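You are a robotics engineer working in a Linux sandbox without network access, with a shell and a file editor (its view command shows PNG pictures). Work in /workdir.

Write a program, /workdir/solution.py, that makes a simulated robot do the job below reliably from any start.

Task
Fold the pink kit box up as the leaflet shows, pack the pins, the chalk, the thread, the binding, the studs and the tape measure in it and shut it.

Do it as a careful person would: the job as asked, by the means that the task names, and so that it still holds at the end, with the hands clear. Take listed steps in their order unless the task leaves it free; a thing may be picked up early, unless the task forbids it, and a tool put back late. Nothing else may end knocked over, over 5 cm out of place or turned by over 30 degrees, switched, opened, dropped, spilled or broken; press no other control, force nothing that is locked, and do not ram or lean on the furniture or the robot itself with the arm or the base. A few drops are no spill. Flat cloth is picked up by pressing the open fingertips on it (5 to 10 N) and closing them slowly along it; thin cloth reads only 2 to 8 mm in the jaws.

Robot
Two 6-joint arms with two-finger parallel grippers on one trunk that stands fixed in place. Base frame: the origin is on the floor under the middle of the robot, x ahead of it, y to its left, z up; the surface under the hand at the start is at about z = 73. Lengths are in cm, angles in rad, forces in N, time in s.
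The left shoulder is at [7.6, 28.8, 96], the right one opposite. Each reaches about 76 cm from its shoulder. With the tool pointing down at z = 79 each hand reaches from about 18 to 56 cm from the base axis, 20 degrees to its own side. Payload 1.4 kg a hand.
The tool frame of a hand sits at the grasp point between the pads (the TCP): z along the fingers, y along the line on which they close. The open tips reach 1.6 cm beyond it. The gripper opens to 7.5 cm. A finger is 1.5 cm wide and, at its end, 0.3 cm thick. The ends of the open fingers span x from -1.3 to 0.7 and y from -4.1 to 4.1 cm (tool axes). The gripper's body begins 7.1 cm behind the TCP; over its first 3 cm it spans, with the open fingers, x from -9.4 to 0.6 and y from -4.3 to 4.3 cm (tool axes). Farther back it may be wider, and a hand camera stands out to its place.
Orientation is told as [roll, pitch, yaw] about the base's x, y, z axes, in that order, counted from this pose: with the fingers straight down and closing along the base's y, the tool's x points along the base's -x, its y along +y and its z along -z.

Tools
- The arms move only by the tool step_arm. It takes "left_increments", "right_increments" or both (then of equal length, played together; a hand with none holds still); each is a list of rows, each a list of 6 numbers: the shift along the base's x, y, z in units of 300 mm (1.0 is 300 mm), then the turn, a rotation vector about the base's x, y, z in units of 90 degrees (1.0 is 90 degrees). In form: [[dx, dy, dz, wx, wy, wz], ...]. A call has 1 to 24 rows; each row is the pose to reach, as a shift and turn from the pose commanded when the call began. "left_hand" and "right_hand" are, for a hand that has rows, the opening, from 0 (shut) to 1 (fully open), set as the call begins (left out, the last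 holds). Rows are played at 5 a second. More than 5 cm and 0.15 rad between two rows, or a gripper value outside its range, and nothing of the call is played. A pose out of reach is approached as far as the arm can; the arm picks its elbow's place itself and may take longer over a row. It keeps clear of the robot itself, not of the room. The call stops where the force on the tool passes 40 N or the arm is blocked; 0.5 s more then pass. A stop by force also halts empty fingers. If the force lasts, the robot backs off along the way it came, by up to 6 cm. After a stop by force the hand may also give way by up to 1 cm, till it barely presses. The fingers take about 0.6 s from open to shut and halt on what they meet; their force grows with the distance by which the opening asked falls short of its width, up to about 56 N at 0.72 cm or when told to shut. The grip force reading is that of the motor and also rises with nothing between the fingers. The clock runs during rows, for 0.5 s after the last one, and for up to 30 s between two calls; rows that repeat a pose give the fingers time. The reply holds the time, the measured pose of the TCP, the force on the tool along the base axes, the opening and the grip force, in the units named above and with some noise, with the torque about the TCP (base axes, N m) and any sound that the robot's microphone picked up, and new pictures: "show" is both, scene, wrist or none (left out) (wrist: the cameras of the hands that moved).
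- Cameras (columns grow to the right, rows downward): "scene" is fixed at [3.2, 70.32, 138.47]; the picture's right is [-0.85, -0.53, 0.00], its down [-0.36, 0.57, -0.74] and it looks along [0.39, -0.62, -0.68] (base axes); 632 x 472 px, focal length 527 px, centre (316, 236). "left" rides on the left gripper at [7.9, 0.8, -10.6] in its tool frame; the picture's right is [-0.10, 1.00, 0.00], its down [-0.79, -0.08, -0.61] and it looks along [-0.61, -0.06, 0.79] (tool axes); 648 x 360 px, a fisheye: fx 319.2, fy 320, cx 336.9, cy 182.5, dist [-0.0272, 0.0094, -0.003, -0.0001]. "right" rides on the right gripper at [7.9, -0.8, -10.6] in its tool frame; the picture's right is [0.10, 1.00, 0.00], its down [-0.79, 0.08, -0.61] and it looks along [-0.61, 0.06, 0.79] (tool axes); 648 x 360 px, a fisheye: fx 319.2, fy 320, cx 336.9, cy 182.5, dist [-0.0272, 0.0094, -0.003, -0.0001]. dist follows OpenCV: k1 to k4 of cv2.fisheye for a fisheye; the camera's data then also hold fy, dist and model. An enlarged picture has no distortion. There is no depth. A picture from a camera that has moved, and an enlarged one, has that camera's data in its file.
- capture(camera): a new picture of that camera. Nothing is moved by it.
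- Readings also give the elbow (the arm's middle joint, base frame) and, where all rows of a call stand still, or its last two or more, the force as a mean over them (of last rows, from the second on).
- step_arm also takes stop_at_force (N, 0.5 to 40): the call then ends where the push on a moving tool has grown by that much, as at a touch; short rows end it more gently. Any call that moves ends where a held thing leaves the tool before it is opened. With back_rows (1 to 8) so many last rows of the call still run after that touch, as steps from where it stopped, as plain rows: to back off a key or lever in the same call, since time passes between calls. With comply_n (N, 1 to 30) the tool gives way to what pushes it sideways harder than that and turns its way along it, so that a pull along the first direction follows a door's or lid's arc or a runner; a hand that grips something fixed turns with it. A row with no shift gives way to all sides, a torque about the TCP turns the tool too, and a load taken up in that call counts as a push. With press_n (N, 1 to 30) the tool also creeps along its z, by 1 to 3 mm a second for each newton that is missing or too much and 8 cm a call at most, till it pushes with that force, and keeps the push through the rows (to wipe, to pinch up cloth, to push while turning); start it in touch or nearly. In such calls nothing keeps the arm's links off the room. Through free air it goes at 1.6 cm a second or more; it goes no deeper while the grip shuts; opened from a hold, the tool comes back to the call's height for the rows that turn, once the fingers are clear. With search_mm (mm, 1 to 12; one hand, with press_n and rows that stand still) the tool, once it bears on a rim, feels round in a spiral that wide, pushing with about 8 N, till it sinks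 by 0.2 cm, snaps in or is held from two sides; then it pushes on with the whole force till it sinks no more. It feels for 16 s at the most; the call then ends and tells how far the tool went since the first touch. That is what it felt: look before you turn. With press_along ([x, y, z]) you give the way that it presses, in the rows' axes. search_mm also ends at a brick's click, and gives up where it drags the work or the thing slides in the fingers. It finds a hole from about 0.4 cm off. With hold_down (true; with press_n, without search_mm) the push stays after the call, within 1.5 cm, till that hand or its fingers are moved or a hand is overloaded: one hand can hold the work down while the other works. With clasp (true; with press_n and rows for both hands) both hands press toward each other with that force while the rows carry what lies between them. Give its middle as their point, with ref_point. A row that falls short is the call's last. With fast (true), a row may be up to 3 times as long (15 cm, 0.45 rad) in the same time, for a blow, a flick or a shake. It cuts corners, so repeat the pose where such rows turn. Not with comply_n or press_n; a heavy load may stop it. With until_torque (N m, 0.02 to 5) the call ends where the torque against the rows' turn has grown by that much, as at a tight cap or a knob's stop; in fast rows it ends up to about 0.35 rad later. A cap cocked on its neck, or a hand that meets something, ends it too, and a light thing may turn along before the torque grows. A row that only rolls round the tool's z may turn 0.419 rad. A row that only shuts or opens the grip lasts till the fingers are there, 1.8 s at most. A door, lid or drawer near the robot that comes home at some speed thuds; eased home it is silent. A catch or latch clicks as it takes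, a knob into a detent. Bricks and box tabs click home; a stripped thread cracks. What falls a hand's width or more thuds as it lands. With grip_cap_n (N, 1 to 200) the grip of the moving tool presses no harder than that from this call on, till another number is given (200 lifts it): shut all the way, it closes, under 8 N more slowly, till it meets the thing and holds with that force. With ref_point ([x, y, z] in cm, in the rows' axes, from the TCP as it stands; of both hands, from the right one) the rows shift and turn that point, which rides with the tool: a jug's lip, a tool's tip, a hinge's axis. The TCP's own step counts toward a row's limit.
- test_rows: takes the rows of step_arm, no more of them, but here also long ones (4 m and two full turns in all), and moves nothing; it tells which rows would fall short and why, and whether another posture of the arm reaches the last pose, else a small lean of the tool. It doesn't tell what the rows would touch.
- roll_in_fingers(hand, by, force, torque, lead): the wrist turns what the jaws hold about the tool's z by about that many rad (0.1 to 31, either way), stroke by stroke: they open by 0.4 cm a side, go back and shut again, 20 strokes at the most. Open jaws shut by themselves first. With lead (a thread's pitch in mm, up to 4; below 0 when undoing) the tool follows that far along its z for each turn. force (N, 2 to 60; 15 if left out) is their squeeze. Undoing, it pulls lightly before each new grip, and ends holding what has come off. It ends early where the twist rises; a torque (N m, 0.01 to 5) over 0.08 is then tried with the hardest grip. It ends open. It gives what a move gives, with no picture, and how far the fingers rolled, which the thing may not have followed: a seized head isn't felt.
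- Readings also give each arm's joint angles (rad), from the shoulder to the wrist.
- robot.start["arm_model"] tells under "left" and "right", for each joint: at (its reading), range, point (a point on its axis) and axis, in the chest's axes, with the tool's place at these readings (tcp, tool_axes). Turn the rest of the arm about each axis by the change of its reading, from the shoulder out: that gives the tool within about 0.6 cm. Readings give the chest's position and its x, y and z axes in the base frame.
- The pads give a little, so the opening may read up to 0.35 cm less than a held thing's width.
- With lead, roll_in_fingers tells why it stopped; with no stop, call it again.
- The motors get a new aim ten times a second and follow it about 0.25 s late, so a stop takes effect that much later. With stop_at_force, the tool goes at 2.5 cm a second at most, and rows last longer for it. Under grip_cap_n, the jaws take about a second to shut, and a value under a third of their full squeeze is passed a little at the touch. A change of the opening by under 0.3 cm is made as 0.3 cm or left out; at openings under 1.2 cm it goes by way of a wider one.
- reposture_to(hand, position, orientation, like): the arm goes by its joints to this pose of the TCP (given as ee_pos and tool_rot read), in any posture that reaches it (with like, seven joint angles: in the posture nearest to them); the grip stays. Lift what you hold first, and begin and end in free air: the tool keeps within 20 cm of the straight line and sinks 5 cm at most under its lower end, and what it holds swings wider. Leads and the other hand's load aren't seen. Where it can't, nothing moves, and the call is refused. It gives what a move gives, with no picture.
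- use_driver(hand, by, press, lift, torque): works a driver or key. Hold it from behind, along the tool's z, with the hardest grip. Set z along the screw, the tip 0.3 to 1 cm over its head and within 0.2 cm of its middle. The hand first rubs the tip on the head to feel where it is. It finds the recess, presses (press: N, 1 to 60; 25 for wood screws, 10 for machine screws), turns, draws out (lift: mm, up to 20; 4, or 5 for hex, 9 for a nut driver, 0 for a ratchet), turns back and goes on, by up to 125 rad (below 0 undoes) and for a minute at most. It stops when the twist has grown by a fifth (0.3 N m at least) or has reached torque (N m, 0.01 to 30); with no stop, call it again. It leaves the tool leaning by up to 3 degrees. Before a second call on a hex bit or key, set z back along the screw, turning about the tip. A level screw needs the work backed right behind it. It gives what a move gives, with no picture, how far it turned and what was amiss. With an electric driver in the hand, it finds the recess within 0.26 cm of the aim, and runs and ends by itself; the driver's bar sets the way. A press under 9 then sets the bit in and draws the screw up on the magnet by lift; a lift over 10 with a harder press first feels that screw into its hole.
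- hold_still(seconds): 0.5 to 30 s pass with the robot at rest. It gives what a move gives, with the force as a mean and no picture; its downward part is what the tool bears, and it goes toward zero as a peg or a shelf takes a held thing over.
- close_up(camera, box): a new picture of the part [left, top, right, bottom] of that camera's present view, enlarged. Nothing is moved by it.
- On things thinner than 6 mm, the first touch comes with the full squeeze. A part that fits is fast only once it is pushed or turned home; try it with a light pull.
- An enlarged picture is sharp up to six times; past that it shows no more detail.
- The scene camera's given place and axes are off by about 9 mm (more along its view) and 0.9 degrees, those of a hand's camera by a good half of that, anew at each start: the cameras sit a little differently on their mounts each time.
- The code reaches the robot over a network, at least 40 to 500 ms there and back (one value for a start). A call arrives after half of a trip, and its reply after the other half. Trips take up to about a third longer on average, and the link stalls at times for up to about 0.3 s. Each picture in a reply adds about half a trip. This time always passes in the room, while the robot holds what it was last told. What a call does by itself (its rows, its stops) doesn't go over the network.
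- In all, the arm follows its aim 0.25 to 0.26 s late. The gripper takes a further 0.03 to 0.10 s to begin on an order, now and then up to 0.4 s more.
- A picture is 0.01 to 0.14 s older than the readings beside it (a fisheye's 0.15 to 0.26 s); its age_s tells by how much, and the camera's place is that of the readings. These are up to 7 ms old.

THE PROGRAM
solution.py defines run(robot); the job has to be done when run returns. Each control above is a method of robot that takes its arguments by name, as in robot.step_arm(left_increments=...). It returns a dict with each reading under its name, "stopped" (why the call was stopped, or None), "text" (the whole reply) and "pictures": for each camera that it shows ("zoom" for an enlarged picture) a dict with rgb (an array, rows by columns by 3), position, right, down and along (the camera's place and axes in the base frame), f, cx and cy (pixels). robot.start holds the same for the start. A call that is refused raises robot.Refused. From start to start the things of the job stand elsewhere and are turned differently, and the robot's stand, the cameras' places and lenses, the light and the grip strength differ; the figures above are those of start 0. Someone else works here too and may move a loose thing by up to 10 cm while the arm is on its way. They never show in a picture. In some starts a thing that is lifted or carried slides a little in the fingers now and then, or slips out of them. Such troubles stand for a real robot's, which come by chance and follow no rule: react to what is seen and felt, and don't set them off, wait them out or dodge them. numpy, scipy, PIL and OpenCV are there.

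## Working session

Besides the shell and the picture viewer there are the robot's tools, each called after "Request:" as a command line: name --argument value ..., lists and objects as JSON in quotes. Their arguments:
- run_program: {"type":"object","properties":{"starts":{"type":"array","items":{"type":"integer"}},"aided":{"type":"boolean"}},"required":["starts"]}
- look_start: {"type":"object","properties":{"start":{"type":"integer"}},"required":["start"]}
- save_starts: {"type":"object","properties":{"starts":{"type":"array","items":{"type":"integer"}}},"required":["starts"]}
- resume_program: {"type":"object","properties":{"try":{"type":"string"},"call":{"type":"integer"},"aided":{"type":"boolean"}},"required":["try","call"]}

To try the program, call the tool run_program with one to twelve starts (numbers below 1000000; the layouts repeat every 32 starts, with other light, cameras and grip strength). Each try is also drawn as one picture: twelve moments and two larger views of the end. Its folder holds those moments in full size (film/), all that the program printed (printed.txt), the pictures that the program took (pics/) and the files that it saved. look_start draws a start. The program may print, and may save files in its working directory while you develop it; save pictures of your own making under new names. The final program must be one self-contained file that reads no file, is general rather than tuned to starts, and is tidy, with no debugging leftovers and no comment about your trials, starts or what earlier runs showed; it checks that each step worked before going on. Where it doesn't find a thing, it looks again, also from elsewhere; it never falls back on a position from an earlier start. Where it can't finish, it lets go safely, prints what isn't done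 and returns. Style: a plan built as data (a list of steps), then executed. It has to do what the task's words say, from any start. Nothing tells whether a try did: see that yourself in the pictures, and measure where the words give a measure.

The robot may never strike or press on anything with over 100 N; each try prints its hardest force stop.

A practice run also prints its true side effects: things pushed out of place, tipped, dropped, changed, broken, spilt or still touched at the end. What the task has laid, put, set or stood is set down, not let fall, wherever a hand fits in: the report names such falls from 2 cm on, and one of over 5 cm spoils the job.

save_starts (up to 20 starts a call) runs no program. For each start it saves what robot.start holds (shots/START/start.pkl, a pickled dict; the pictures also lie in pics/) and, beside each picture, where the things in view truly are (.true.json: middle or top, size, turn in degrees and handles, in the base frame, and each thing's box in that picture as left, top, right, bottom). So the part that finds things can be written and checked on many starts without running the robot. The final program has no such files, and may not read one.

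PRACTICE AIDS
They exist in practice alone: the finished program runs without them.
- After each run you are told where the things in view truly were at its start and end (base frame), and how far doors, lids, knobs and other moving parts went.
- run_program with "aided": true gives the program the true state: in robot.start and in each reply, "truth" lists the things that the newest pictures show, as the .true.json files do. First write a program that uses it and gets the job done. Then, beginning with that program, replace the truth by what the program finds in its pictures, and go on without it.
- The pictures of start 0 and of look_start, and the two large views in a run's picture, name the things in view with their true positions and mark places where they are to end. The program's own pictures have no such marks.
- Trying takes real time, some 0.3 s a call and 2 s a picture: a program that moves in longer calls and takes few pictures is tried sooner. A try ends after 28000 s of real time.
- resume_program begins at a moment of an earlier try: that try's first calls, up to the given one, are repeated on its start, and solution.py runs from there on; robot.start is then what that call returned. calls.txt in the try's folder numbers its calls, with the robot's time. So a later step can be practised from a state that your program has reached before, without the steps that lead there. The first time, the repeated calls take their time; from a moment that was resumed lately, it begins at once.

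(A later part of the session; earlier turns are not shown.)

```bash
cd /workdir; cat src/k_plan.py
```

```text
# ---------------------------------------------------------------- the job

class Bench(Site):
    """The site, with what is known of the things to pack."""

    def __init__(self, robot):
        super().__init__(robot)
        self.sights = []

    def foot_at(self, place):
        """The height above the table of what lies under a place."""
        if card_gap(self.belief.frames(), np.array([*place[:2], TABLE + CARD / 2])) < 0.1:
            return CARD
        return BOARD if self.room is None or lookup(self.room.to_board, place[None])[0] < 0 else 0

    def spot_thing(self, name, views, miss, within=14):
        """Note where these views show a thing, if any does; its yaw stays as near as it can to what it was."""
        fits = [fit for view in views for fit in find_thing(view, THINGS[name], self.foot_at)
                if fit[0] < miss and (name not in self.things or norm(fit[1][:2] - self.things[name][0][:2]) < within)]
        if not fits:
            return False
        _, spot, foot = min(fits, key=lambda fit: fit[0])
        yaw = self.things[name][0][2] if name in self.things else 0
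        self.things[name] = np.array([*spot[:2], yaw if THINGS[name].round else yaw + wrap(2 * (spot[2] - yaw)) / 2]), foot
        x, y, _ = carried(np.linalg.inv(self.frame), [(*spot[:2], TABLE)])[0]
        self.packed.pop(name, None)
        if abs(x) < 9.2 and abs(y) < 6.6:
            self.packed[name] = np.array([x, y, spot[2] - self.belief.spot[2]])
        return True

    def view(self, camera):
        shot = self.picture(camera)
        return self.belief.true_view(shot.view, shot.tool)

    def locate(self, name, hand, miss=0.3):
        """Measure where a thing lies, and return whether the hand's camera shows it from where it is."""
        if self.spot_thing(name, [self.view(hand)], miss):
            return True
        self.hunt(name)
        return False

    def hunt(self, name):
        """Look for a thing from above where it last was, then all over the table."""
        targets = [self.things[name][0][:2]] if name in self.things else []
        for target in targets + [(x, y) for y in (-20, 0, 20, -35, 35) for x in (52, 32)]:
            hand = 'right' if target[1] < 5 else 'left'
            for _ in self.tour(hand, np.array(target), 1, (15,), 5):
                if self.spot_thing(name, [self.view(hand), self.view('scene')], 0.3, np.inf):
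                    return
        raise Trouble(f'the {name} cannot be found')

    def viewpoints(self, hand, target, count, heights):
        """Poses, as unlike each other as may be, from which a hand's camera looks at a place on the table."""
        height, lean, azimuth, roll = np.array(list(product(heights, (0, 18, 36), range(0, 360, 45), range(0, 360, 30)))).T
        ahead = np.c_[polar(azimuth), 0 * azimuth]
        axes = axes_of(ahead * polar(lean)[:, 1:] - UP * polar(lean)[:, :1], -ahead) @ rot(UP, roll[:, None])
        eye, sight = axes @ (7.9, 0, -10.6), axes @ (-0.61, 0, 0.79)
        places = (*target, TABLE) - eye + sight * ((height + eye[:, 2]) / np.minimum(sight[:, 2], -0.1))[:, None]
        poses = pose(places, axes)[sight[:, 2] < -0.5]
        q = joints(hand, poses)
        poses = poses[(joint_room(q) > 0.15) & (abs(q[:, 0]) < 1.22) & (self.clearances(hand, poses).min(0) > 2.5)]
        chosen, q = [], joints(hand, poses)
        novelty = -poses[:, 2, :3] @ (-0.61, 0, 0.79)
        for _ in range(min(count, len(poses))):
            chosen.append(novelty.argmax())
            novelty = norm(q[:, None] - q[chosen]).min(1)
        return poses[sorted(chosen, key=lambda k: q[k, 5])]

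    def tour(self, hand, target, count, heights, floor):
        """Stop with the open hand at each viewpoint to which there is a free way."""
        self.park(OTHER[hand])
        for T in self.viewpoints(hand, target, count, heights):
            if self.flight(hand, T, floor)[0] > -1:
                self.fly(hand, T, JAWS, floor)
                yield

    def chart(self, *cameras):
        """Look at the box, and add the pictures to the map of the table and the things on it."""
        shots = [self.picture(camera) for camera in cameras]
        if not self.belief.spot.any():
            self.belief.expect_spot(self.search([self.belief], shots).belief.spot)
        self.see(shots)
        self.sights += [(self.belief.true_view(shot.view, shot.tool), shot.hidden) for shot in shots]
        for name in THINGS:
            self.spot_thing(name, [view for view, _ in self.sights[-len(shots):]], 0.2 if name in self.things else 0.5)
        self.room = Room(self.sights, self.belief.frames(), np.array([spot[:2] for spot, _ in self.things.values()]))

    def survey(self):
        """Find everything, and learn the errors of the arms and cameras by viewing the flat blank from several sides."""
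        for hand in HANDS:
            shot = self.picture(hand)
            self.belief.see_fingers(shot.view, shot.tool)
        self.chart('scene', *HANDS)
        for hand in HANDS:
            self.park(hand)
        self.chart('scene')
        for hand, y, count in (('right', 7, 4), ('left', -6, 3), ('left', 14, 3)):
            target = min(carried(self.frame, [(x, y + dy, 0) for x in (-6, 6) for dy in (-8, 8)])[:, :2],
                         key=lambda place: norm(place - SHOULDER[hand][:2]))
            for _ in self.tour(hand, target, count, (9, 13), 4):
                self.chart(hand)
        for name in THINGS:
            if name not in self.things:
                self.hunt(name)

    def find_again(self):
        """Look at the box from high up with each hand in turn, and find it wherever it is and however its lid stands."""
        shots = [self.picture(hand) for hand in HANDS for _ in self.tour(hand, self.belief.spot[:2], 2, (24, 28), 15)]
        self.park('right')
        self.see(shots + [self.picture('scene')], [lid_angles(total) for total in (0, 25, 50, 75, 100)] if self.packed else [])

    def retreat(self):
        """Let go of the card and take both hands up and away, whichever can go first."""
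        for hand in 2 * HANDS:
            if not self.parked(hand):
                with suppress(Trouble):
                    here = Aim(self.tool(hand))
                    self.move(hand, [here], pace=2, width=max(3, self.width(hand) + 1), rest=2)
                    if self.clearances(hand, here.pose)[2:].min() < 2:
                        self.move(hand, [here.backed(4), here.backed(4).shifted(4 * UP)], pace=1.5)
                with suppress(Trouble):
                    self.park(hand)


def make_plan(first, second):
    """The leaflet's steps, then the packing, then the lid; first and second name the two sides."""
    on_lid = tuple(product((0, 6, -6), (13, 20, 4)))
    at_the_ends, on_flap = ((0, -3), (0, 26), (7, 22), (-7, 22), (5, -3), (-5, -3)), ((7, 30), (-7, 30))
    plan = []
    for side in (first, second):
        plan += [Prise(f'{side} side', 1.2), Fold(f'{side} side', 146, 76)]
    plan += [Ear(f'{side} front ear', on_lid, 16) for side in (first, second)]
    plan += [Prise('inner wall', 0.4, 37), RaiseFront(), RollOver()]
    plan += [Ear(f'{side} back ear', at_the_ends + on_flap, 10) for side in (first, second)]
    for side in (first, second):
        plan += [Prise(f'{side} wing', 1.0), Fold(f'{side} wing', 156, 87)]
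    plan += [Prise('lid flap', 1.0), Fold('lid flap', 102, 52)]
    # The back ears are checked once more, for one that has been brushed outward pins the back wall down.
    plan += [Ear(f'{side} back ear', at_the_ends, 10) for side in (first, second)]
    for name in THINGS:
        plan += [Fetch(name), Pack(name)]
    return plan + [CreaseLid(), Shut()]


def prospect(rig, plan):
    """The worth of the best places at which to lift the plan's first side, and then to fold it."""
    trial, total = copy(rig), 0
    for k in (0, 1):
        spots, cost, _ = trial.routes(trial.handles())
        worth, spot = trial.best_spot(spots, cost, plan[k:2])
        if spot is None:
            return -np.inf
        total += worth
        trial.belief = trial.belief.supposing(plan[k].outcome)
        trial.belief.expect_spot(spots[spot])
    return total


def best_plan(rig):
    """The plan that begins with the side that is easier to get at; where neither is easy, more of the table is charted first."""
    plans = make_plan('left', 'right'), make_plan('right', 'left')
    prospects = [prospect(rig, plan) for plan in plans]
    if max(prospects) < -500:
        for target in ((16, 45), (14, 65)):
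            for _ in rig.tour('left', np.array(target), 2, (15, 20), 6):
                rig.chart('left', 'scene')
        prospects = [prospect(rig, plan) for plan in plans]
    return plans[np.argmax(prospects)]


def execute(rig, plan, at=0):
    """Do each step until it is seen to be done, going back to the one before if that has come undone."""
    while at < len(plan):
        step = plan[at]
        if step.done(rig):
            at += 1
        elif at and not plan[at - 1].done(rig):
            at -= 1
        elif rig.tries[step] == step.tries:
            return plan[at:]
        else:
            rig.tries[step] += 1
            rig.worked |= Counter(step.outcome)
            try:
                step.perform(rig, rig.prepare([later for later in plan[at:] if not later.done(rig)]))
            except Trouble as trouble:
                print(f'While {step}: {trouble}')
                recover(rig)
    return []


def recover(rig):
    for _ in range(3):
        try:
            rig.retreat()
            rig.belief.loosen(0.7, 2, 4)
            rig.find_again()
            return
        except Trouble as trouble:
            print(f'While drawing back: {trouble}')


def run(robot):
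    rig = Bench(robot)
    try:
        rig.survey()
        left = execute(rig, best_plan(rig))
    except Trouble as trouble:
        left = [f'everything ({trouble})']
    with suppress(Trouble):
        rig.retreat()
    print('Not done: ' + ', '.join(map(str, left)) if left else 'The box is folded, packed and shut.')
```

```bash
cd /workdir; cat src/g_site.py
```

```text
# ---------------------------------------------------------------- hands on the card

@dataclass(frozen=True)
class Section:
    """An upright plane across a crease, in the box's frame: u runs outward from the origin, v up from the table.

    The jaws close within this plane, the camera is on one side of it, and the tool may be pitched out of it.
    """
    origin: tuple
    outward: tuple
    facing: int = 1
    pitch: float = 0

    @classmethod
    def across(cls, crease, facing, pitch=0, along=0.0):
        """At a crease of the flat blank, shifted along it toward the camera's side."""
        panel = BLANK[crease]
        return cls(tuple(panel.hinge + along * facing * np.array(panel.outward)[::-1] * (-1, 1)), panel.outward, facing, pitch)

    def vector(self, uv):
        return np.array((*self.outward, 0.0)) * uv[0] + UP * uv[1]

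    def tip(self, uv, tilt, off=0.0, force=(0, 0), bearing=None):
        """The wrist tilted outward, and at uv the point between the fingertips, or that off cm farther out.

        The force acts there too, unless bearing says how far out it does.
        """
        axes = axes_of(self.vector(-polar(90 - tilt)), self.facing * np.cross(UP, self.vector((1, 0)))) @ rot(Y, self.pitch)
        place = (*self.origin, 0) + self.vector(uv - off * polar(-tilt)) - TIP * axes[:, 2]
        outer = axes[:, 1] @ self.vector(polar(-tilt))
        return Aim(pose(place, axes), self.vector(force), np.array([0, outer * (off if bearing is None else bearing), TIP]))

    def grip(self, angle, radius, press=0):
        """Holding by its faces a flap that stands at this angle, and pressing its crease onto the table."""
        aim = self.tip((0, CARD / 2) + radius * polar(angle), 90 - angle, force=(0, -press))
        return replace(aim, point=((*self.origin, 0) - aim.pose[:3, 3]) @ aim.pose[:3, :3])


@dataclass(frozen=True)
class Grasp:
    """The left hand taking a flap of this length, at rest at this angle, by its faces."""
    section: Section
    length: float
    rest: float

    @property
    def tilt(self):
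        return float(np.clip(66 - self.rest, 0, 40))

    @property
    def overlap(self):
        lowest = 0.45 + 0.75 * abs(np.sin(np.radians(self.section.pitch)))
        return min(2.2, (self.length * polar(self.rest)[1] - lowest) / polar(self.tilt)[0])

    @property
    def radius(self):
        return self.length - self.overlap - 0.3 * min(1, abs(90 - self.tilt - self.rest) / 28)

    def scoop(self, out, width=3.3):
        """The outer finger reaching under the flap's edge, so far out from it."""
        tip = self.length * polar(self.rest) - self.overlap * polar(90 - self.tilt) + (0.15 + out, 0)
        return self.section.tip(tip, self.tilt, width / 2)

    def at(self, angle, press=0):
        return self.section.grip(angle, self.radius, press)

    def above(self):
        return self.scoop(1.1).backed(6)

    def aims(self):
        return [self.above(), self.scoop(1.1), self.at(90 - self.tilt, 4)]

    def take(self, rig):
        """From above, close the jaws on the flap."""
        if self.overlap < 0.4:
            raise Trouble('the flap lies too flat')
        rig.follow('left', [self.scoop(1.1).backed(3)], pace=1.5, width=3.3, free=True)
        rig.follow('left', [self.scoop(1.1), self.scoop(0.1)], pace=0.7)
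        rig.follow('left', [self.scoop(0.1, 1.5)], width=1.5, cap=40)
        rig.follow('left', [self.at(90 - self.tilt)], pace=0.6, width=0, rest=4)
        if not 0.05 < rig.width('left') < 0.7:
            raise Trouble('the flap is not between the jaws')

    def swing(self, rig, start, end):
        rig.follow('left', [self.at(angle, 5) for angle in np.linspace(start, end, int(abs(end - start) / 6) + 2)])

    def let_go(self, rig, angle, rest):
        """Open as far as the flap springs back from this angle, and draw off it."""
        rig.follow('left', [self.at(angle)], pace=0.8)
        rig.grip('left', max(3, 2 * self.length * abs(polar(angle - rest)[1]) + 1.2), rest=3)
        rig.follow('left', [self.at(angle).backed(6)], pace=2, rest=2)


PITCHES = 0, 10, -10, 20, -20, 30, -30


# ---------------------------------------------------------------- where to work

EASY, FIT = 2.0, 0.7
# The share of an aim's force that must be reached; the right hand only holds down.
NEEDED = {'left': 1.0, 'right': 0.68}
LIFTED = 17


@dataclass(frozen=True)
class Way:
    """A way to do a step: its choice, the aims in the box's frame that the hands must reach, and its drawback.

    With points to hold, the right hand presses the box down at one of them, in a stance found for the purpose.
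    With the poses of the card's panels, a wrist that comes low has to keep clear of them,
    and they have to keep out of the room that is wanted: balls (x, y, z, radius) in the base frame.
    """
    choice: object
    left: list = ()
    right: list = ()
    drawback: float = 0
    hold: list = ()
    stance: Aim = None
    card: np.ndarray = None
    room: list = ()


class Site(Rig):
    """The rig, with the means to judge where the box should lie and to bring it there."""

    def __init__(self, robot):
        super().__init__(robot)
        self.tries = Counter()

    def lenience(self, step):
        """The degrees by which a fold may fall short, once doing it again has not helped."""
        return 3 * max(0, self.tries[step] - 1)

    def ease(self, hand, aim):
        """How comfortably an arm takes up each of a stack of aims; below 0 it cannot."""
        errors = self.belief.x[SLOT[hand]]

        def gap_as_read(q):
            return trunk_gap(hand, twisted(chain(hand, q)[0], np.r_[-errors[10:13], 0, 0, 0]))

        q = joints(hand, aim.pose) - errors[:6]
        ease = 10 * joint_room(q)
        near = ease > 0
        aim = replace(aim, pose=aim.pose[near], force=np.broadcast_to(aim.force, (len(near), 3))[near])
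        limits = [ease[near], gap_as_read(q[near]) - 0.8, self.room_gap(balls(hand, aim.pose), BALLS[:, 3]) + 1]
        if aim.force.any():
            q, lean = aim.leaning(hand)
            limits += [10 * joint_room(q - errors[:6]) + 0.7, gap_as_read(q - errors[:6]) - 0.3, MAX_LEAN + 0.7 - NEEDED[hand] * lean]
        ease[near] = np.min(limits, 0)
        return ease

    def wrist_ease(self, hand, T, frames, card):
        """How well the wrist's motor clears the table, the surroundings and the card, with the box at each of the frames."""
        motor = motor_balls(hand, *chain(hand, joints(hand, T))[1:])
        local = carried(np.linalg.inv(frames), motor)
        gaps = np.minimum(card_gap(card, local), local[..., 2]).min(-1) - MOTOR
        return np.minimum(gaps - 0.5, self.room_gap(motor, MOTOR))

    def rate(self, way, frames, bar=0):
        """The least ease along a way, for the box lying at each of the frames; exact only where above the bar."""
        rating = np.full(len(frames), EASY)
        if len(way.hold):
            rating = np.minimum(rating, (68 - norm((carried(frames, way.hold) - SHOULDER['right'])[..., :2]).min(-1)) / 4)
        if len(way.room):
            rating = np.minimum(rating, (card_gap(way.card, carried(np.linalg.inv(frames), way.room[:, :3])) - way.room[:, 3]).min(-1))
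        for hand in HANDS:
            for aim in getattr(way, hand)[::-1]:
                alive = rating > bar
                if alive.any():
                    rating[alive] = np.minimum(rating[alive], self.ease(hand, aim.within(frames[alive])))
                    if way.card is not None and aim.pose[2, 2] > -0.75:
                        alive = rating > bar
                        rating[alive] = np.minimum(rating[alive], self.wrist_ease(hand, frames[alive] @ aim.pose, frames[alive], way.card))
        return rating

    def rate_best(self, ways, frames):
        """For each of the frames, the rating of the best of these ways, less its drawback; 0 if none will do."""
        best = np.zeros(len(frames))
        for way in ways:
            best = np.maximum(best, (1 - way.drawback) * self.rate(way, frames, best / (1 - way.drawback)))
        return best

    def find_stance(self, way, angles, frame):
        """How well the right hand can hold the box down clear of the card and the left arm, and the aim for it."""
        which, swing, tilt, roll = np.array(list(product(range(len(way.hold)), range(-60, 61, 20), range(10, 60, 9),
                                                         range(-120, 121, 30)))).T
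        tips = carried(frame, way.hold)[which]
        ahead = tips - SHOULDER['right']
        ahead = np.c_[polar(np.degrees(np.arctan2(ahead[:, 1], ahead[:, 0])) + swing), 0 * swing]
        axes = axes_of(ahead * polar(tilt)[:, 1:] - UP * polar(tilt)[:, :1], -ahead) @ rot(UP, roll[:, None])
        aim = Aim(pose(tips - TIP * axes[..., 2], axes), -14 * UP)
        rating = np.minimum(self.ease('right', aim), self.ease('right', aim.shifted(8 * UP)))
        for refused in self.refused:
            rating[norm(balls('right', aim.pose) - balls('right', refused)).max(-1) < 5] = 0
        alive = np.flatnonzero(rating > 0)
        poses = np.linalg.inv(frame) @ aim.pose
        rating[alive] = np.minimum(rating[alive], 1.3 * (body_gap(poses[alive], angles, 0) - 0.5))
        gap = np.where(rating > 0, 6.0, 0)
        for left in way.left:
            alive = np.flatnonzero(gap > 0)
            pressing = chain('right', replace(aim, pose=aim.pose[alive]).command('right'))[0]
            gap[alive] = np.minimum(gap[alive], arms_gap('right', np.array([aim.pose[alive], pressing]), frame @ left.pose).min(0))
        rating = np.minimum(rating, gap / 2)
        best = np.argmax(np.minimum(rating, 1.3) + gap / 8 - tilt / 200 - 0.03 * which - 9 * (rating <= 0))
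        return rating[best], Aim(poses[best])

    def choose(self, ways, frame):
        """The best of these ways for the box lying there, and its rating."""
        rated = [((1 - way.drawback) * self.rate(way, frame[None])[0], way) for way in ways]
        best = 0, None
        for rating, way in sorted(rated, key=lambda pair: -pair[0])[:3]:
            if rating > best[0] and len(way.hold):
                ease, stance = self.find_stance(way, self.belief.angles, frame)
                rating, way = min(rating, ease), replace(way, stance=stance)
            if rating > best[0]:
                best = rating, way
        return best

    def leeway(self, spots):
        """For the box at each of the spots: its gap to the surroundings, or its want of support."""
        rim = rim_points(fold(self.belief.angles))
        hull = cv2.convexHull(rim[:, :2].astype(np.float32))[:, 0]
        outline = np.r_[rim[::20], np.c_[hull, 0 * hull[:, 0]]]
        floor = np.c_[np.r_[[(0, 0)], BLANK['floor'].outline], np.zeros(5)]
        strays = [norm(PLANE[..., :2] - spot[:2]) - 5 for name, (spot, foot) in self.things.items() if not foot and name not in self.packed]
        clear = np.min([self.room.to_board, self.room.to_tall, norm(PLANE[..., :2]) - 14, *strays], 0)
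        return np.concatenate([np.minimum(lookup(clear, carried(frames, outline)).min(-1),
                                          (lookup(self.room.to_edge, carried(frames, floor)) - (7, -3, -3, -3, -3)).min(-1))
                               for frames in map(lying, np.array_split(spots, 40))])

    def approach(self, hand, aim, width, way):
        """Fly to an aim over the box and look from there; follow the box if it has moved."""
        if not self.arms[OTHER[hand]].aim.force.any():
            self.park(OTHER[hand])
        for _ in range(3):
            self.fly(hand, aim.within(self.frame).pose, width, floor=3)
            shift = self.look(hand)
            if shift > 1 and self.rate(way, self.frame[None])[0] <= 0:
                raise Trouble('the box has moved out of reach')
            if shift < 2:
                return
        raise Trouble('the box does not lie still')

    def hold_down(self, way, force):
        """Press the box onto the table with the right hand's shut fingers."""
        self.approach('right', way.stance.shifted(8 * UP), 0, way)
        self.follow('right', [way.stance.shifted(3 * UP), way.stance.shifted(1.8 * UP)], pace=1.8, free=True)
        try:
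            self.follow('right', [way.stance, replace(way.stance, force=-force * UP)], pace=0.5)
        except Halted:
            if norm((self.local('right') - way.stance.pose)[:3, 3]) > 3:
                raise
            self.move('right', [Aim(self.tool('right'), -0.75 * force * UP)], pace=0.5)

    def rehearse(self, way):
        """Ask the robot whether the left arm can go this way beside the right one."""
        aims = [replace(aim, pose=self.belief.read_tool('left', aim.pose)) for aim in (aim.within(self.frame) for aim in way.left)]
        commands = np.array([chain('left', aim.command('left'))[0] for aim in aims])
        if 'other arm' in self.call('test_rows', left_increments=as_rows(self.arms['left'].command, commands))['text']:
            raise Trouble('the arms would meet')

    def lift_holder(self, way):
        self.follow('right', [way.stance, way.stance.shifted(8 * UP)], pace=2)

    def handles(self):
        """The ways to move the box: by a side that stands up, or else by the fingertips pressed on its floor."""
        angles, ways = self.belief.angles, []
        for side, facing, pitch in product(('left side', 'right side'), (1, -1), PITCHES):
            grasp = Grasp(Section.across(side, facing, pitch, 1), WALL, angles[side])
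            if grasp.rest > LIFTED and body_gap(grasp.at(90).pose, angles, CARD, [side]) > 0.6:
                ways.append(Way((side, grasp), [grasp.at(90).backed(6), grasp.at(90)], drawback=abs(pitch) / 100))
        if max(angles['left side'], angles['right side']) < 45:
            for y, turn in product((-5, 5), range(0, 360, 90)):
                drag = Section((0, y), tuple(polar(turn))).tip((0, CARD), 0, force=(0, -9))
                ways.append(Way(None, [drag.shifted(7 * UP), drag], drawback=0.5))
        return ways

    def routes(self, handles):
        """A grid of free spots, and the cheapest route to each: nodes count the spots unheld, then held by each handle."""
        here = self.belief.spot
        offsets = np.stack(np.meshgrid(np.arange(-40, 41, 2), np.arange(-60, 61, 2), np.arange(-180, 180, 6), indexing='ij'), -1)
        spots, away = here + offsets, norm(offsets * (1, 1, 0.4))
        inside = (away == 0) | (spots[..., 0] > 18) & (norm(spots[..., :2] - SHOULDER['left'][:2]) < 66)
        leeway = np.full(inside.shape, -np.inf)
        leeway[inside] = self.leeway(spots[inside])
        free = leeway > np.minimum(1.0, leeway[away == 0] - 0.8 + 0.15 * away)
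        index = np.where(free, np.cumsum(free).reshape(free.shape) - 1, -1)
        spots, leeway, frames, count, start = spots[free], leeway[free], lying(spots[free]), free.sum(), index[away == 0][0]

        moves = [m for m in product((-1, 0, 1), repeat=3) if m > (0, 0, 0)]
        padded = np.pad(np.pad(index, ((1, 1), (1, 1), (0, 0)), constant_values=-1), ((0, 0), (0, 0), (1, 1)), 'wrap')
        pairs = [np.c_[np.arange(count), np.roll(padded, np.negative(m), (0, 1, 2))[1:-1, 1:-1, 1:-1][free],
                       np.full(count, round(10 * norm(np.array(m) * (2, 2, 1.5))))] for m in moves]
        a, b, length = np.concatenate([pair[pair[:, 1] >= 0] for pair in pairs]).T
        links = []
        for layer, way in enumerate(handles, 1):
            ease = self.rate(way, frames)
            strain = 1 + 2 * way.drawback + 2 * np.maximum(0, 2.5 - leeway) + np.maximum(0, 1.5 - ease)
            ok = (ease[a] > 0.4) & (ease[b] > 0.4) & (bool(way.choice) | (spots[a, 2] == spots[b, 2]))
            stops = np.flatnonzero(ease > 0.4)
            takes = stops[self.rate(Way(None, way.choice[1].aims() if way.choice else []), frames[stops]) > 0.25]
            held, effort = layer * count, length[ok] / 40 * (strain[a[ok]] + strain[b[ok]])
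            links += [(a[ok] + held, b[ok] + held, effort), (b[ok] + held, a[ok] + held, effort),
                      (takes, takes + held, np.full(len(takes), 60.0 if way.choice else 120.0)), (stops + held, stops, np.ones(len(stops)))]
        a, b, effort = map(np.concatenate, zip(*links))
        graph = sparse.coo_matrix((effort, (a, b)), ((len(handles) + 1) * count,) * 2).tocsr()
        cost, came = dijkstra(graph, indices=start, return_predecessors=True)
        return spots, cost[:count] + 8 * np.maximum(0, 3 - leeway) + 20 * np.maximum(0, FRONT + 1 - spots[:, 0]), came

    def best_spot(self, spots, cost, steps):
        """The worth and number of the spot that suits the first of these steps, and as many of the next as may be."""
        frames, angles = lying(spots), self.belief.angles
        ways, alive = steps[0].ways(self, angles), np.flatnonzero(np.isfinite(cost))
        worth = np.full(len(spots), -np.inf)
        worth[alive] = -cost[alive]
        for k, step in enumerate(steps[:6]):
            rating = self.rate_best(step.ways(self, angles), frames[alive])
            worth[alive] += np.interp(rating, (0, FIT, EASY), (0, 70, 90)) if k else np.interp(rating, (0, FIT, EASY), (-600, 0, 90))
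            worth[alive[rating <= 0]] -= 0 if k else np.inf
            alive, angles = alive[rating > 0.5 * FIT], {**angles, **step.outcome}
        best = -np.inf, None
        for _ in range(25):
            spot = worth.argmax()
            if worth[spot] <= best[0]:
                break
            shortfall = self.rate_best(ways, frames[[spot]])[0] - self.choose(ways, frames[spot])[0]
            if shortfall < self.rate_best(ways, frames[[spot]])[0] and worth[spot] - 150 * shortfall > best[0]:
                best = worth[spot] - 150 * shortfall, spot
            worth[norm(np.c_[spots[:, :2] - spots[spot, :2], wrap(spots[:, 2] - spots[spot, 2]) / 3]) < 5] = -np.inf
        return best

    def first_leg(self, steps):
        """The handle and the spots for the first part of the way to a better place, or nothing if there is none."""
        handles = self.handles()
        spots, cost, came = self.routes(handles)
        nodes = [self.best_spot(spots, cost, steps)[1]]
        if nodes[0] is None:
            raise Trouble('there is no place at which it can be done')
        while came[nodes[-1]] >= 0:
            nodes.append(came[nodes[-1]])
        layers, places = np.divmod(nodes[-2::-1], len(spots))
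        if len(layers):
            path = spots[places[:layers.argmin()]]
            path[:, 2] = np.unwrap(path[:, 2], period=360)
            path[1:-1] = (path[:-2] + path[1:-1] + path[2:]) / 3
            return handles[layers[0] - 1], path

    def slide(self, handle, path):
        """Slide the box over the table through these spots."""
        planned = self.belief.spot.copy()
        side, grasp = handle.choice or (None, None)
        self.approach('left', grasp.above() if grasp else handle.left[0], 3.3 if grasp else 6, handle)
        shift = self.belief.spot - planned
        if norm(shift * (1, 1, 0.3)) > 2:
            return
        frames = lying(path + np.linspace(1, 0, len(path))[:, None] * shift)
        if grasp:
            grasp = replace(grasp, rest=self.belief.angles[side])
            grasp.take(self)
            grasp.swing(self, 90 - grasp.tilt, 90)
            self.move('left', [grasp.at(90, 0.5).within(T) for T in frames], pace=2)
            self.belief.expect_spot(path[-1])
            self.belief.expect({side: max(grasp.rest, 50)}, 4)
            grasp.let_go(self, 90, self.belief.angles[side])
        else:
            above, drag = handle.left
            self.follow('left', [drag.shifted(1.2 * UP), drag.shifted(0), drag], pace=0.5)
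            pulls = 4 * unit(np.diff(frames[:, :3, 3], axis=0))
            self.move('left', [replace(drag.within(T), force=drag.force + pull) for T, pull in zip(frames[1:], pulls)], pace=1, rest=2)
            self.belief.expect_spot(path[-1], 2)
            self.follow('left', [drag.shifted(0), above], pace=1.5)
        self.look('left', 'scene')

    def prepare(self, steps):
        """Bring the box to where the first of these steps can be done, and return the way to do it."""
        for _ in range(7):
            rating, way = self.choose(steps[0].ways(self, self.belief.angles), self.frame)
            leg = rating < FIT and self.first_leg(steps)
            if not leg:
                break
            self.slide(*leg)
        if way is None:
            raise Trouble('the box does not lie where it can be worked on')
        return way
```

```bash
cd /workdir; cat src/z_dev.py; cat det; cat lk; cat pt; cat pz
```

```text
# ================================================================ development overlay
import pickle, time, base64, zlib
np.set_printoptions(precision=1, suppress=True, linewidth=200)
TRUTH, SEEN, LOG = {}, {}, []
DEV = dict(verbose=1, resume=None, stop=None, zoom=())
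_call, _see, _mended = Rig.call, Rig.see, Fit.mended
def short(n): return ''.join(w[0] for w in n.split())
def dev_call(self, name, **kw):
    r = _call(self, name, **kw)
    for t in r.get('truth', []):
        n = t['name'].replace('pink kit box ', '').replace('lid wing', 'wing'); TRUTH[n] = t; SEEN[n] = self.reply['time']
    if 'click' in r['text'] or 'thud' in r['text']: note(self, [l for l in r['text'].split('\n') if 'click' in l or 'thud' in l])
    if name == 'step_arm' and (r['stopped'] or 'short' in r['text']): note(self, 'STOP', r['stopped'], [l[:150] for l in r['text'].split('\n') if 'short' in l])
    return r
def note(rig, *a): print(f"{rig.reply['time']:.0f}", *a, file=open('detail.txt', 'a'))
def dev_mended(self, shots, worked):
    f = _mended(self, shots, worked); DEV['fit'] = f"{f.share:.2f}" + ('' if f is self else ' MENDED') + ''.join(f' !{short(n)}{a:.0f}/{s:.0f}' for n, a, s in zip(PANELS, f.agree, f.shown) if s > 10 and a < .5 * s); return f
Fit.mended = dev_mended
def status(rig):
    t = TRUTH.get('pink kit box'); s = rig.belief.spot; o = f'({s[0]:.0f},{s[1]:.0f},{wrap(s[2]):.0f})'
    if t:
        e = s - [*t['centre'][:2], t['yaw']]; e[2] = wrap(e[2]); o += f' e{e}' + (f" tilt{t['tilt']}" if t['tilt'] else '')
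    for n, a in rig.belief.angles.items():
        v = TRUTH.get(n, {}).get('now', np.nan); fresh = SEEN.get(n, -9) > rig.reply['time'] - 3
        if fresh and abs(a - v) > 6 or abs(a - rig.told.get(n, 0)) > 3.5 or (fresh and abs(v - rig.told.get(n + '!', 0)) > 3.5):
            o += f" {short(n)}={a:.0f}/{v:.0f}{'' if fresh else '?'}"; rig.told[n] = a
            if fresh: rig.told[n + '!'] = v
    return o
def dev_see(self, shots, doubts=()):
    b = self.belief.copy()
    try: return _see(self, shots, doubts)
    finally:
        note(self, 'see', ''.join(s.view.camera[0] for s in shots), DEV.get('fit'), status(self))
        LOG.append((self.reply['time'], b, [(replace(s.view, rgb=cv2.imencode('.png', s.view.rgb)[1]), s.tool, np.packbits(s.hidden)) for s in shots], doubts, self.belief.copy(), dict(TRUTH), dict(SEEN)))
        pickle.dump([(t, (b.x, b.P), [(v.__dict__, tl, h) for v, tl, h in s], d, (a.x, a.P), T, S) for t, b, s, d, a, T, S in LOG[-1:]][0], open('looks.pkl', 'ab')); LOG.clear()
Rig.call, Rig.see, Rig.told = dev_call, dev_see, {}
def peek(rig, tag, *hands, cams=('scene', 'left', 'right')):
    for c in cams: rig.call('capture', camera=c)
    t = TRUTH.get('pink kit box', {})
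    note(rig, ' *', tag, np.round((np.linalg.inv(rig.frame) @ [*t['centre'], 1])[:2], 1), t.get('yaw'), t.get('tilt') or '', ' '.join(f"{short(n)}={v['now']:.0f}" for n, v in TRUTH.items() if 'now' in v and SEEN[n] > rig.reply['time'] - 1.5 and any(k in n for k in DEV.get('only', ('',)))),
         *[f"{h[0]}: F{(rig.frame[:3, :3].T @ rig.reply[h + '_wrist_force']).round().astype(int)} w{rig.width(h)} off{(np.linalg.inv(rig.frame)[:3, :3] @ (read_pose(rig.reply, h) - rig.arms[h].aim.pose)[:3, 3])}" for h in hands])
def zoom(rig, name, size=34):
    p = View.of('scene', rig.call('capture', camera='scene')['pictures']['scene']); P = rig.frame[:3, 3] + 4 * UP
    u, v = p.project(P); w = min(315, p.focal[0] * size / 2 / norm(P - p.origin)); h = min(235, w * .75); u, v = np.clip(u, w, 632 - w), np.clip(v, h, 472 - h)
    cv2.imwrite(f"z{rig.reply['time']:05.0f}_{name}.png", rig.call('close_up', camera='scene', box=[int(u - w), int(v - h), int(u + w), int(v + h)])['pictures']['zoom']['rgb'][..., ::-1])
def save(rig, at, plan):
    rig.wait(.5)
    d = dict(at=at, first=plan[0].crease.split()[0], belief=(rig.belief.x, rig.belief.P), room=rig.room.__dict__, things=rig.things, packed=rig.packed, truth=TRUTH, time=rig.reply['time'],
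             arms={h: {**a.__dict__, 'aim': a.aim.__dict__} for h, a in rig.arms.items()})
    pickle.dump(d, open(f"state_{at:02d}_{rig.reply['time']:06.1f}.pkl", 'wb'))
class Stop(BaseException): pass
_prepare, _slide, _execute, _survey, _plan = Site.prepare, Site.slide, execute, Bench.survey, best_plan
def dev_prepare(self, steps):
    at = self.plan.index(steps[0])
    if DEV['stop'] is not None and at >= DEV['stop']: save(self, at, self.plan); raise Stop
    save(self, at, self.plan); t = self.reply['time']; way = _prepare(self, steps); c = way.choice
    if self.reply['time'] > t: save(self, at, self.plan)
    c = c[0] if isinstance(c, tuple) and isinstance(c[0], Section) else c; c = getattr(c, 'section', c); c = (np.round(c.origin, 1).tolist(), c.facing, c.pitch) if isinstance(c, Section) else c if len(str(c)) < 50 else ''
    note(self, '==', at, steps[0], c, f'{self.rate(way, self.frame[None])[0]:.1f}'); return way
def dev_slide(self, handle, path):
    note(self, 'slide', handle.choice and (handle.choice[0], handle.choice[1].section.pitch), path[0], path[-1]); _slide(self, handle, path)
def dev_execute(rig, plan):
    rig.plan = plan
    for s in plan[:DEV.get('at', DEV['resume']['at']) if DEV['resume'] else 0]: rig.worked |= Counter(s.outcome)
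    return _execute(rig, plan, DEV.get('at', DEV['resume']['at']) if DEV['resume'] else 0)
Site.prepare, Site.slide, execute = dev_prepare, dev_slide, dev_execute
def dev_survey(rig):
    d = DEV['resume']
    if not d: _survey(rig); note(rig, 'things', {n: (round(float(norm(s[:2] - TRUTH[n]['centre'][:2])), 1) if n in TRUTH else s) for n, (s, f) in rig.things.items()}); return
    rig.belief = Belief(*d['belief']); rig.room = Room.__new__(Room); rig.room.__dict__.update(d['room']); rig.things, rig.packed = d['things'], d['packed'] or {}; TRUTH.update(d['truth']); SEEN.update(dict.fromkeys(TRUTH, -9))
    for h, a in d['arms'].items(): rig.arms[h].__dict__.update(a, aim=Aim(**a['aim']))
    rig.told.update(rig.belief.angles); rig.told.update({n + '!': a for n, a in rig.belief.angles.items()})
def best_plan(rig):
    d = DEV['resume']; return make_plan(d['first'], OTHER[d['first']]) if d else _plan(rig)
Bench.survey = dev_survey
_run, _print = run, print
def print(*a, **k):
    _print(*a, **k)
    if 'file' not in k: _print(*a, file=open('detail.txt', 'a'))
def run(robot):
    try: _run(robot)
    except Stop: print('stopped')
    print('cpu', round(time.process_time()))
_move, _wait = Rig.move, Rig.wait
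def traced(rig): return getattr(rig, 'tracing', False)
def dev_move(self, hand, aims, **kw):
    try:
        _move(self, hand, aims, **kw); off = (read_pose(self.reply, hand) - self.arms[hand].aim.pose)[:3, 3]
        if kw.get('free'): print(hand[0], round(self.reply['time']), *off.round(2), *np.degrees(self.arms[hand].trim).round(2), *joints(hand, self.arms[hand].aim.pose).round(2), file=open('free.txt', 'a'))
    finally:
        if traced(self):
            import inspect; f = [x for x in inspect.stack()[1:] if x.function not in ('follow', 'grip', 'move')][0]
            if f.function not in ('fly',):
                peek(self, f"{f.function[:4]}:{f.lineno}", *DEV.get('hands', [hand]), cams=DEV.get('cams', ('scene', hand)))
                if DEV.get('zooms') and hand in DEV.get('zoomhand', HANDS): zoom(self, f'{f.lineno}', DEV['zooms'])
def dev_wait(self, s):
    _wait(self, s)
    if traced(self) and s > 1: peek(self, f'wait{s}', 'left', cams=DEV.get('cams', ('scene', 'left')))
Rig.move, Rig.wait = dev_move, dev_wait
_prep2 = Site.prepare
def dev_prepare2(self, steps):
    self.tracing = False
    if DEV.get('once') and self.__dict__.setdefault('begun', []).count(steps[0]) >= DEV['once']: save(self, self.plan.index(steps[0]), self.plan); raise Stop
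    way = _prep2(self, steps); self.__dict__.setdefault('begun', []).append(steps[0]); self.tracing = self.plan.index(steps[0]) in DEV.get('trace', ()); return way
Site.prepare = dev_prepare2
_spot = Bench.spot_thing
def dev_spot(self, name, views, miss, *a):
    ok = _spot(self, name, views, miss, *a)
    if hasattr(self, 'plan'):
        t = TRUTH.get(name); s = self.things.get(name, [0 * UP])[0]; fits = [round(f[0], 2) for v in views for f in find_thing(v, THINGS[name], self.foot_at)]
        note(self, ' thing', name, ok, np.array(fits).round(2).tolist(), t and np.r_[s[:2] - t['centre'][:2], wrap(2 * (s[2] - t['yaw'])) / 2 * (not THINGS[name].round)], t and t['tilt'] or '', self.packed.get(name, ''))
    return ok
Bench.spot_thing = dev_spot
_fly = Rig.fly
def dev_fly(self, hand, goal, width=None, floor=0):
    try: _fly(self, hand, goal, width, floor)
    except Trouble as t:
        if 'no free way' in str(t):
            pickle.dump(dict(belief=(self.belief.x, self.belief.P), room=self.room and self.room.__dict__, packed=self.packed, things=self.things, reply={k: v for k, v in self.reply.items() if k != 'pictures'}, hand=hand, goal=goal, floor=floor), open(f"noway_{self.reply['time']:06.1f}.pkl", 'wb'))
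        raise
Rig.fly = dev_fly
_call3 = Rig.call
def dev_call3(self, name, **kw):
    r = _call3(self, name, **kw)
    if DEV.get('calls') and name != 'capture':
        rows = {k[0]: len(v) for k, v in kw.items() if 'increments' in k}
        note(self, '  call', name[:4], rows, *[f"| {h[0]} z{self.reply[h + '_ee_pos'][2]:.1f} F{np.round(self.reply[h + '_wrist_force']).astype(int)} cmd-{twist_to(read_pose(self.reply, h), self.arms[h].command) * [1, 1, 1, 57, 57, 57] if h[0] not in rows else ''}" for h in HANDS])
    return r
Rig.call = dev_call3
#!/bin/bash
# det RUN_start [from to] | det RUN_start -t (around troubles)
d=$(ls -d /workdir/runs/${1%_*}_start${1#*_}); f() { sed -e 's/  */ /g' -e 's/\[ /[/g' -e 's/; the commanded pose is now the measured one//' -e 's/(the readings are from after the stop)//' -e 's/ l: F\[[^]]*\] w7.[0-9]*/ L/' $d/detail.txt | uniq | cut -c1-${W:-190}; }
if [ "$2" = -t ]; then f | grep -E -B${3:-2} -A${4:-1} "^While|STOP (stopped|None)" | grep -v "held thing"; elif [ "$2" = -s ]; then f | grep -E "==|slide|While" | sed -e 's/(\[.*) //' | awk '{printf "%s; ", $0}' | sed -e 's/== //g' -e 's/ the / /g'; echo; else f | awk -v a=${2:-0} -v b=${3:-1e9} '{if($1+0>0)t=$1+0} t>=a&&t<=b'; fi
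#!/usr/bin/env python3
# lk RUN t... : tile the pictures of the looks nearest these times, with the believed card drawn in
exec(open('/workdir/src/t_state.py').read())
d=glob.glob('/workdir/runs/'+sys.argv[1].replace('_','_start'))[0]; f=open(d+'/looks.pkl','rb'); L=[]
while True:
    try: L.append(pickle.load(f))
    except EOFError: break
ims=[]
for a in sys.argv[2:]:
    t,b,s,dd,aa,T,S=min(L,key=lambda l:abs(l[0]-float(a))); B=Belief(*aa)
    for v,tool,h in s:
        v=View(**{**v,'rgb':cv2.imdecode(v['rgb'],1)}); i=np.ascontiguousarray(v.rgb[...,::-1])
        for p in card_edges(B.true_view(v,tool),B.frames())[2]: cv2.circle(i,tuple(int(x) for x in p),1,(0,255,0),-1)
        i=cv2.resize(i,(648,int(648*len(i)/i.shape[1]))); i=i[:360] if len(i)<=360 else cv2.copyMakeBorder(cv2.resize(i,(482,360)),0,0,0,166,0); cv2.putText(i,f'{t:.0f} {v.camera}',(5,20),0,.6,(0,255,0),2); ims.append(i)
ims+=[0*ims[0]]*(len(ims)%2); cv2.imwrite('/tmp/a.png',np.vstack([np.hstack(ims[i:i+2]) for i in range(0,len(ims),2)]))
#!/usr/bin/env python3
# pt RUN t... : tile the captures nearest these robot times (whole runs only)
import sys,glob,subprocess,os
d=glob.glob('/workdir/runs/'+sys.argv[1].replace('_','_start'))[0]
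T=[float(l.split()[1]) for l in open(d+'/calls.txt') if 'capture' in l or 'close_up' in l]; F=[f for f in sorted(glob.glob(d+'/pics/*.png'),key=lambda f:int(f.split('/')[-1].split('_')[0])) if '/000_' not in f]
T=T[-len(F):]; c=[F[min(range(len(T)),key=lambda k:abs(T[k]-float(a)))] for a in sys.argv[2:]]; print(len(T),len(F),[f.split('/')[-1] for f in c]); subprocess.run(['/workdir/pz',*c])
#!/usr/bin/env python3
# pz FILE... : tile any pictures into /tmp/a.png (2 or 3 a row)
import sys,cv2,os,numpy as np
if os.path.exists('/tmp/a.png'): os.remove('/tmp/a.png')
ims=[]; n=int(os.environ.get('N',2)); W=int(os.environ.get('S',640))
for f in sys.argv[1:]:
    i=cv2.imread(f); H=W*3//4; s=min(W/i.shape[1],H/len(i)); i=cv2.resize(i,None,fx=s,fy=s,interpolation=cv2.INTER_AREA)[:H,:W]; i=cv2.copyMakeBorder(i,0,H-len(i),0,W-i.shape[1],0); cv2.putText(i,f.split('/')[-1][:-4],(5,20),0,.6,(0,255,0),2); ims.append(i)
ims+=[0*ims[0]]*(-len(ims)%n); cv2.imwrite('/tmp/a.png',np.vstack([np.hstack(ims[i:i+n]) for i in range(0,len(ims),n)]))
```

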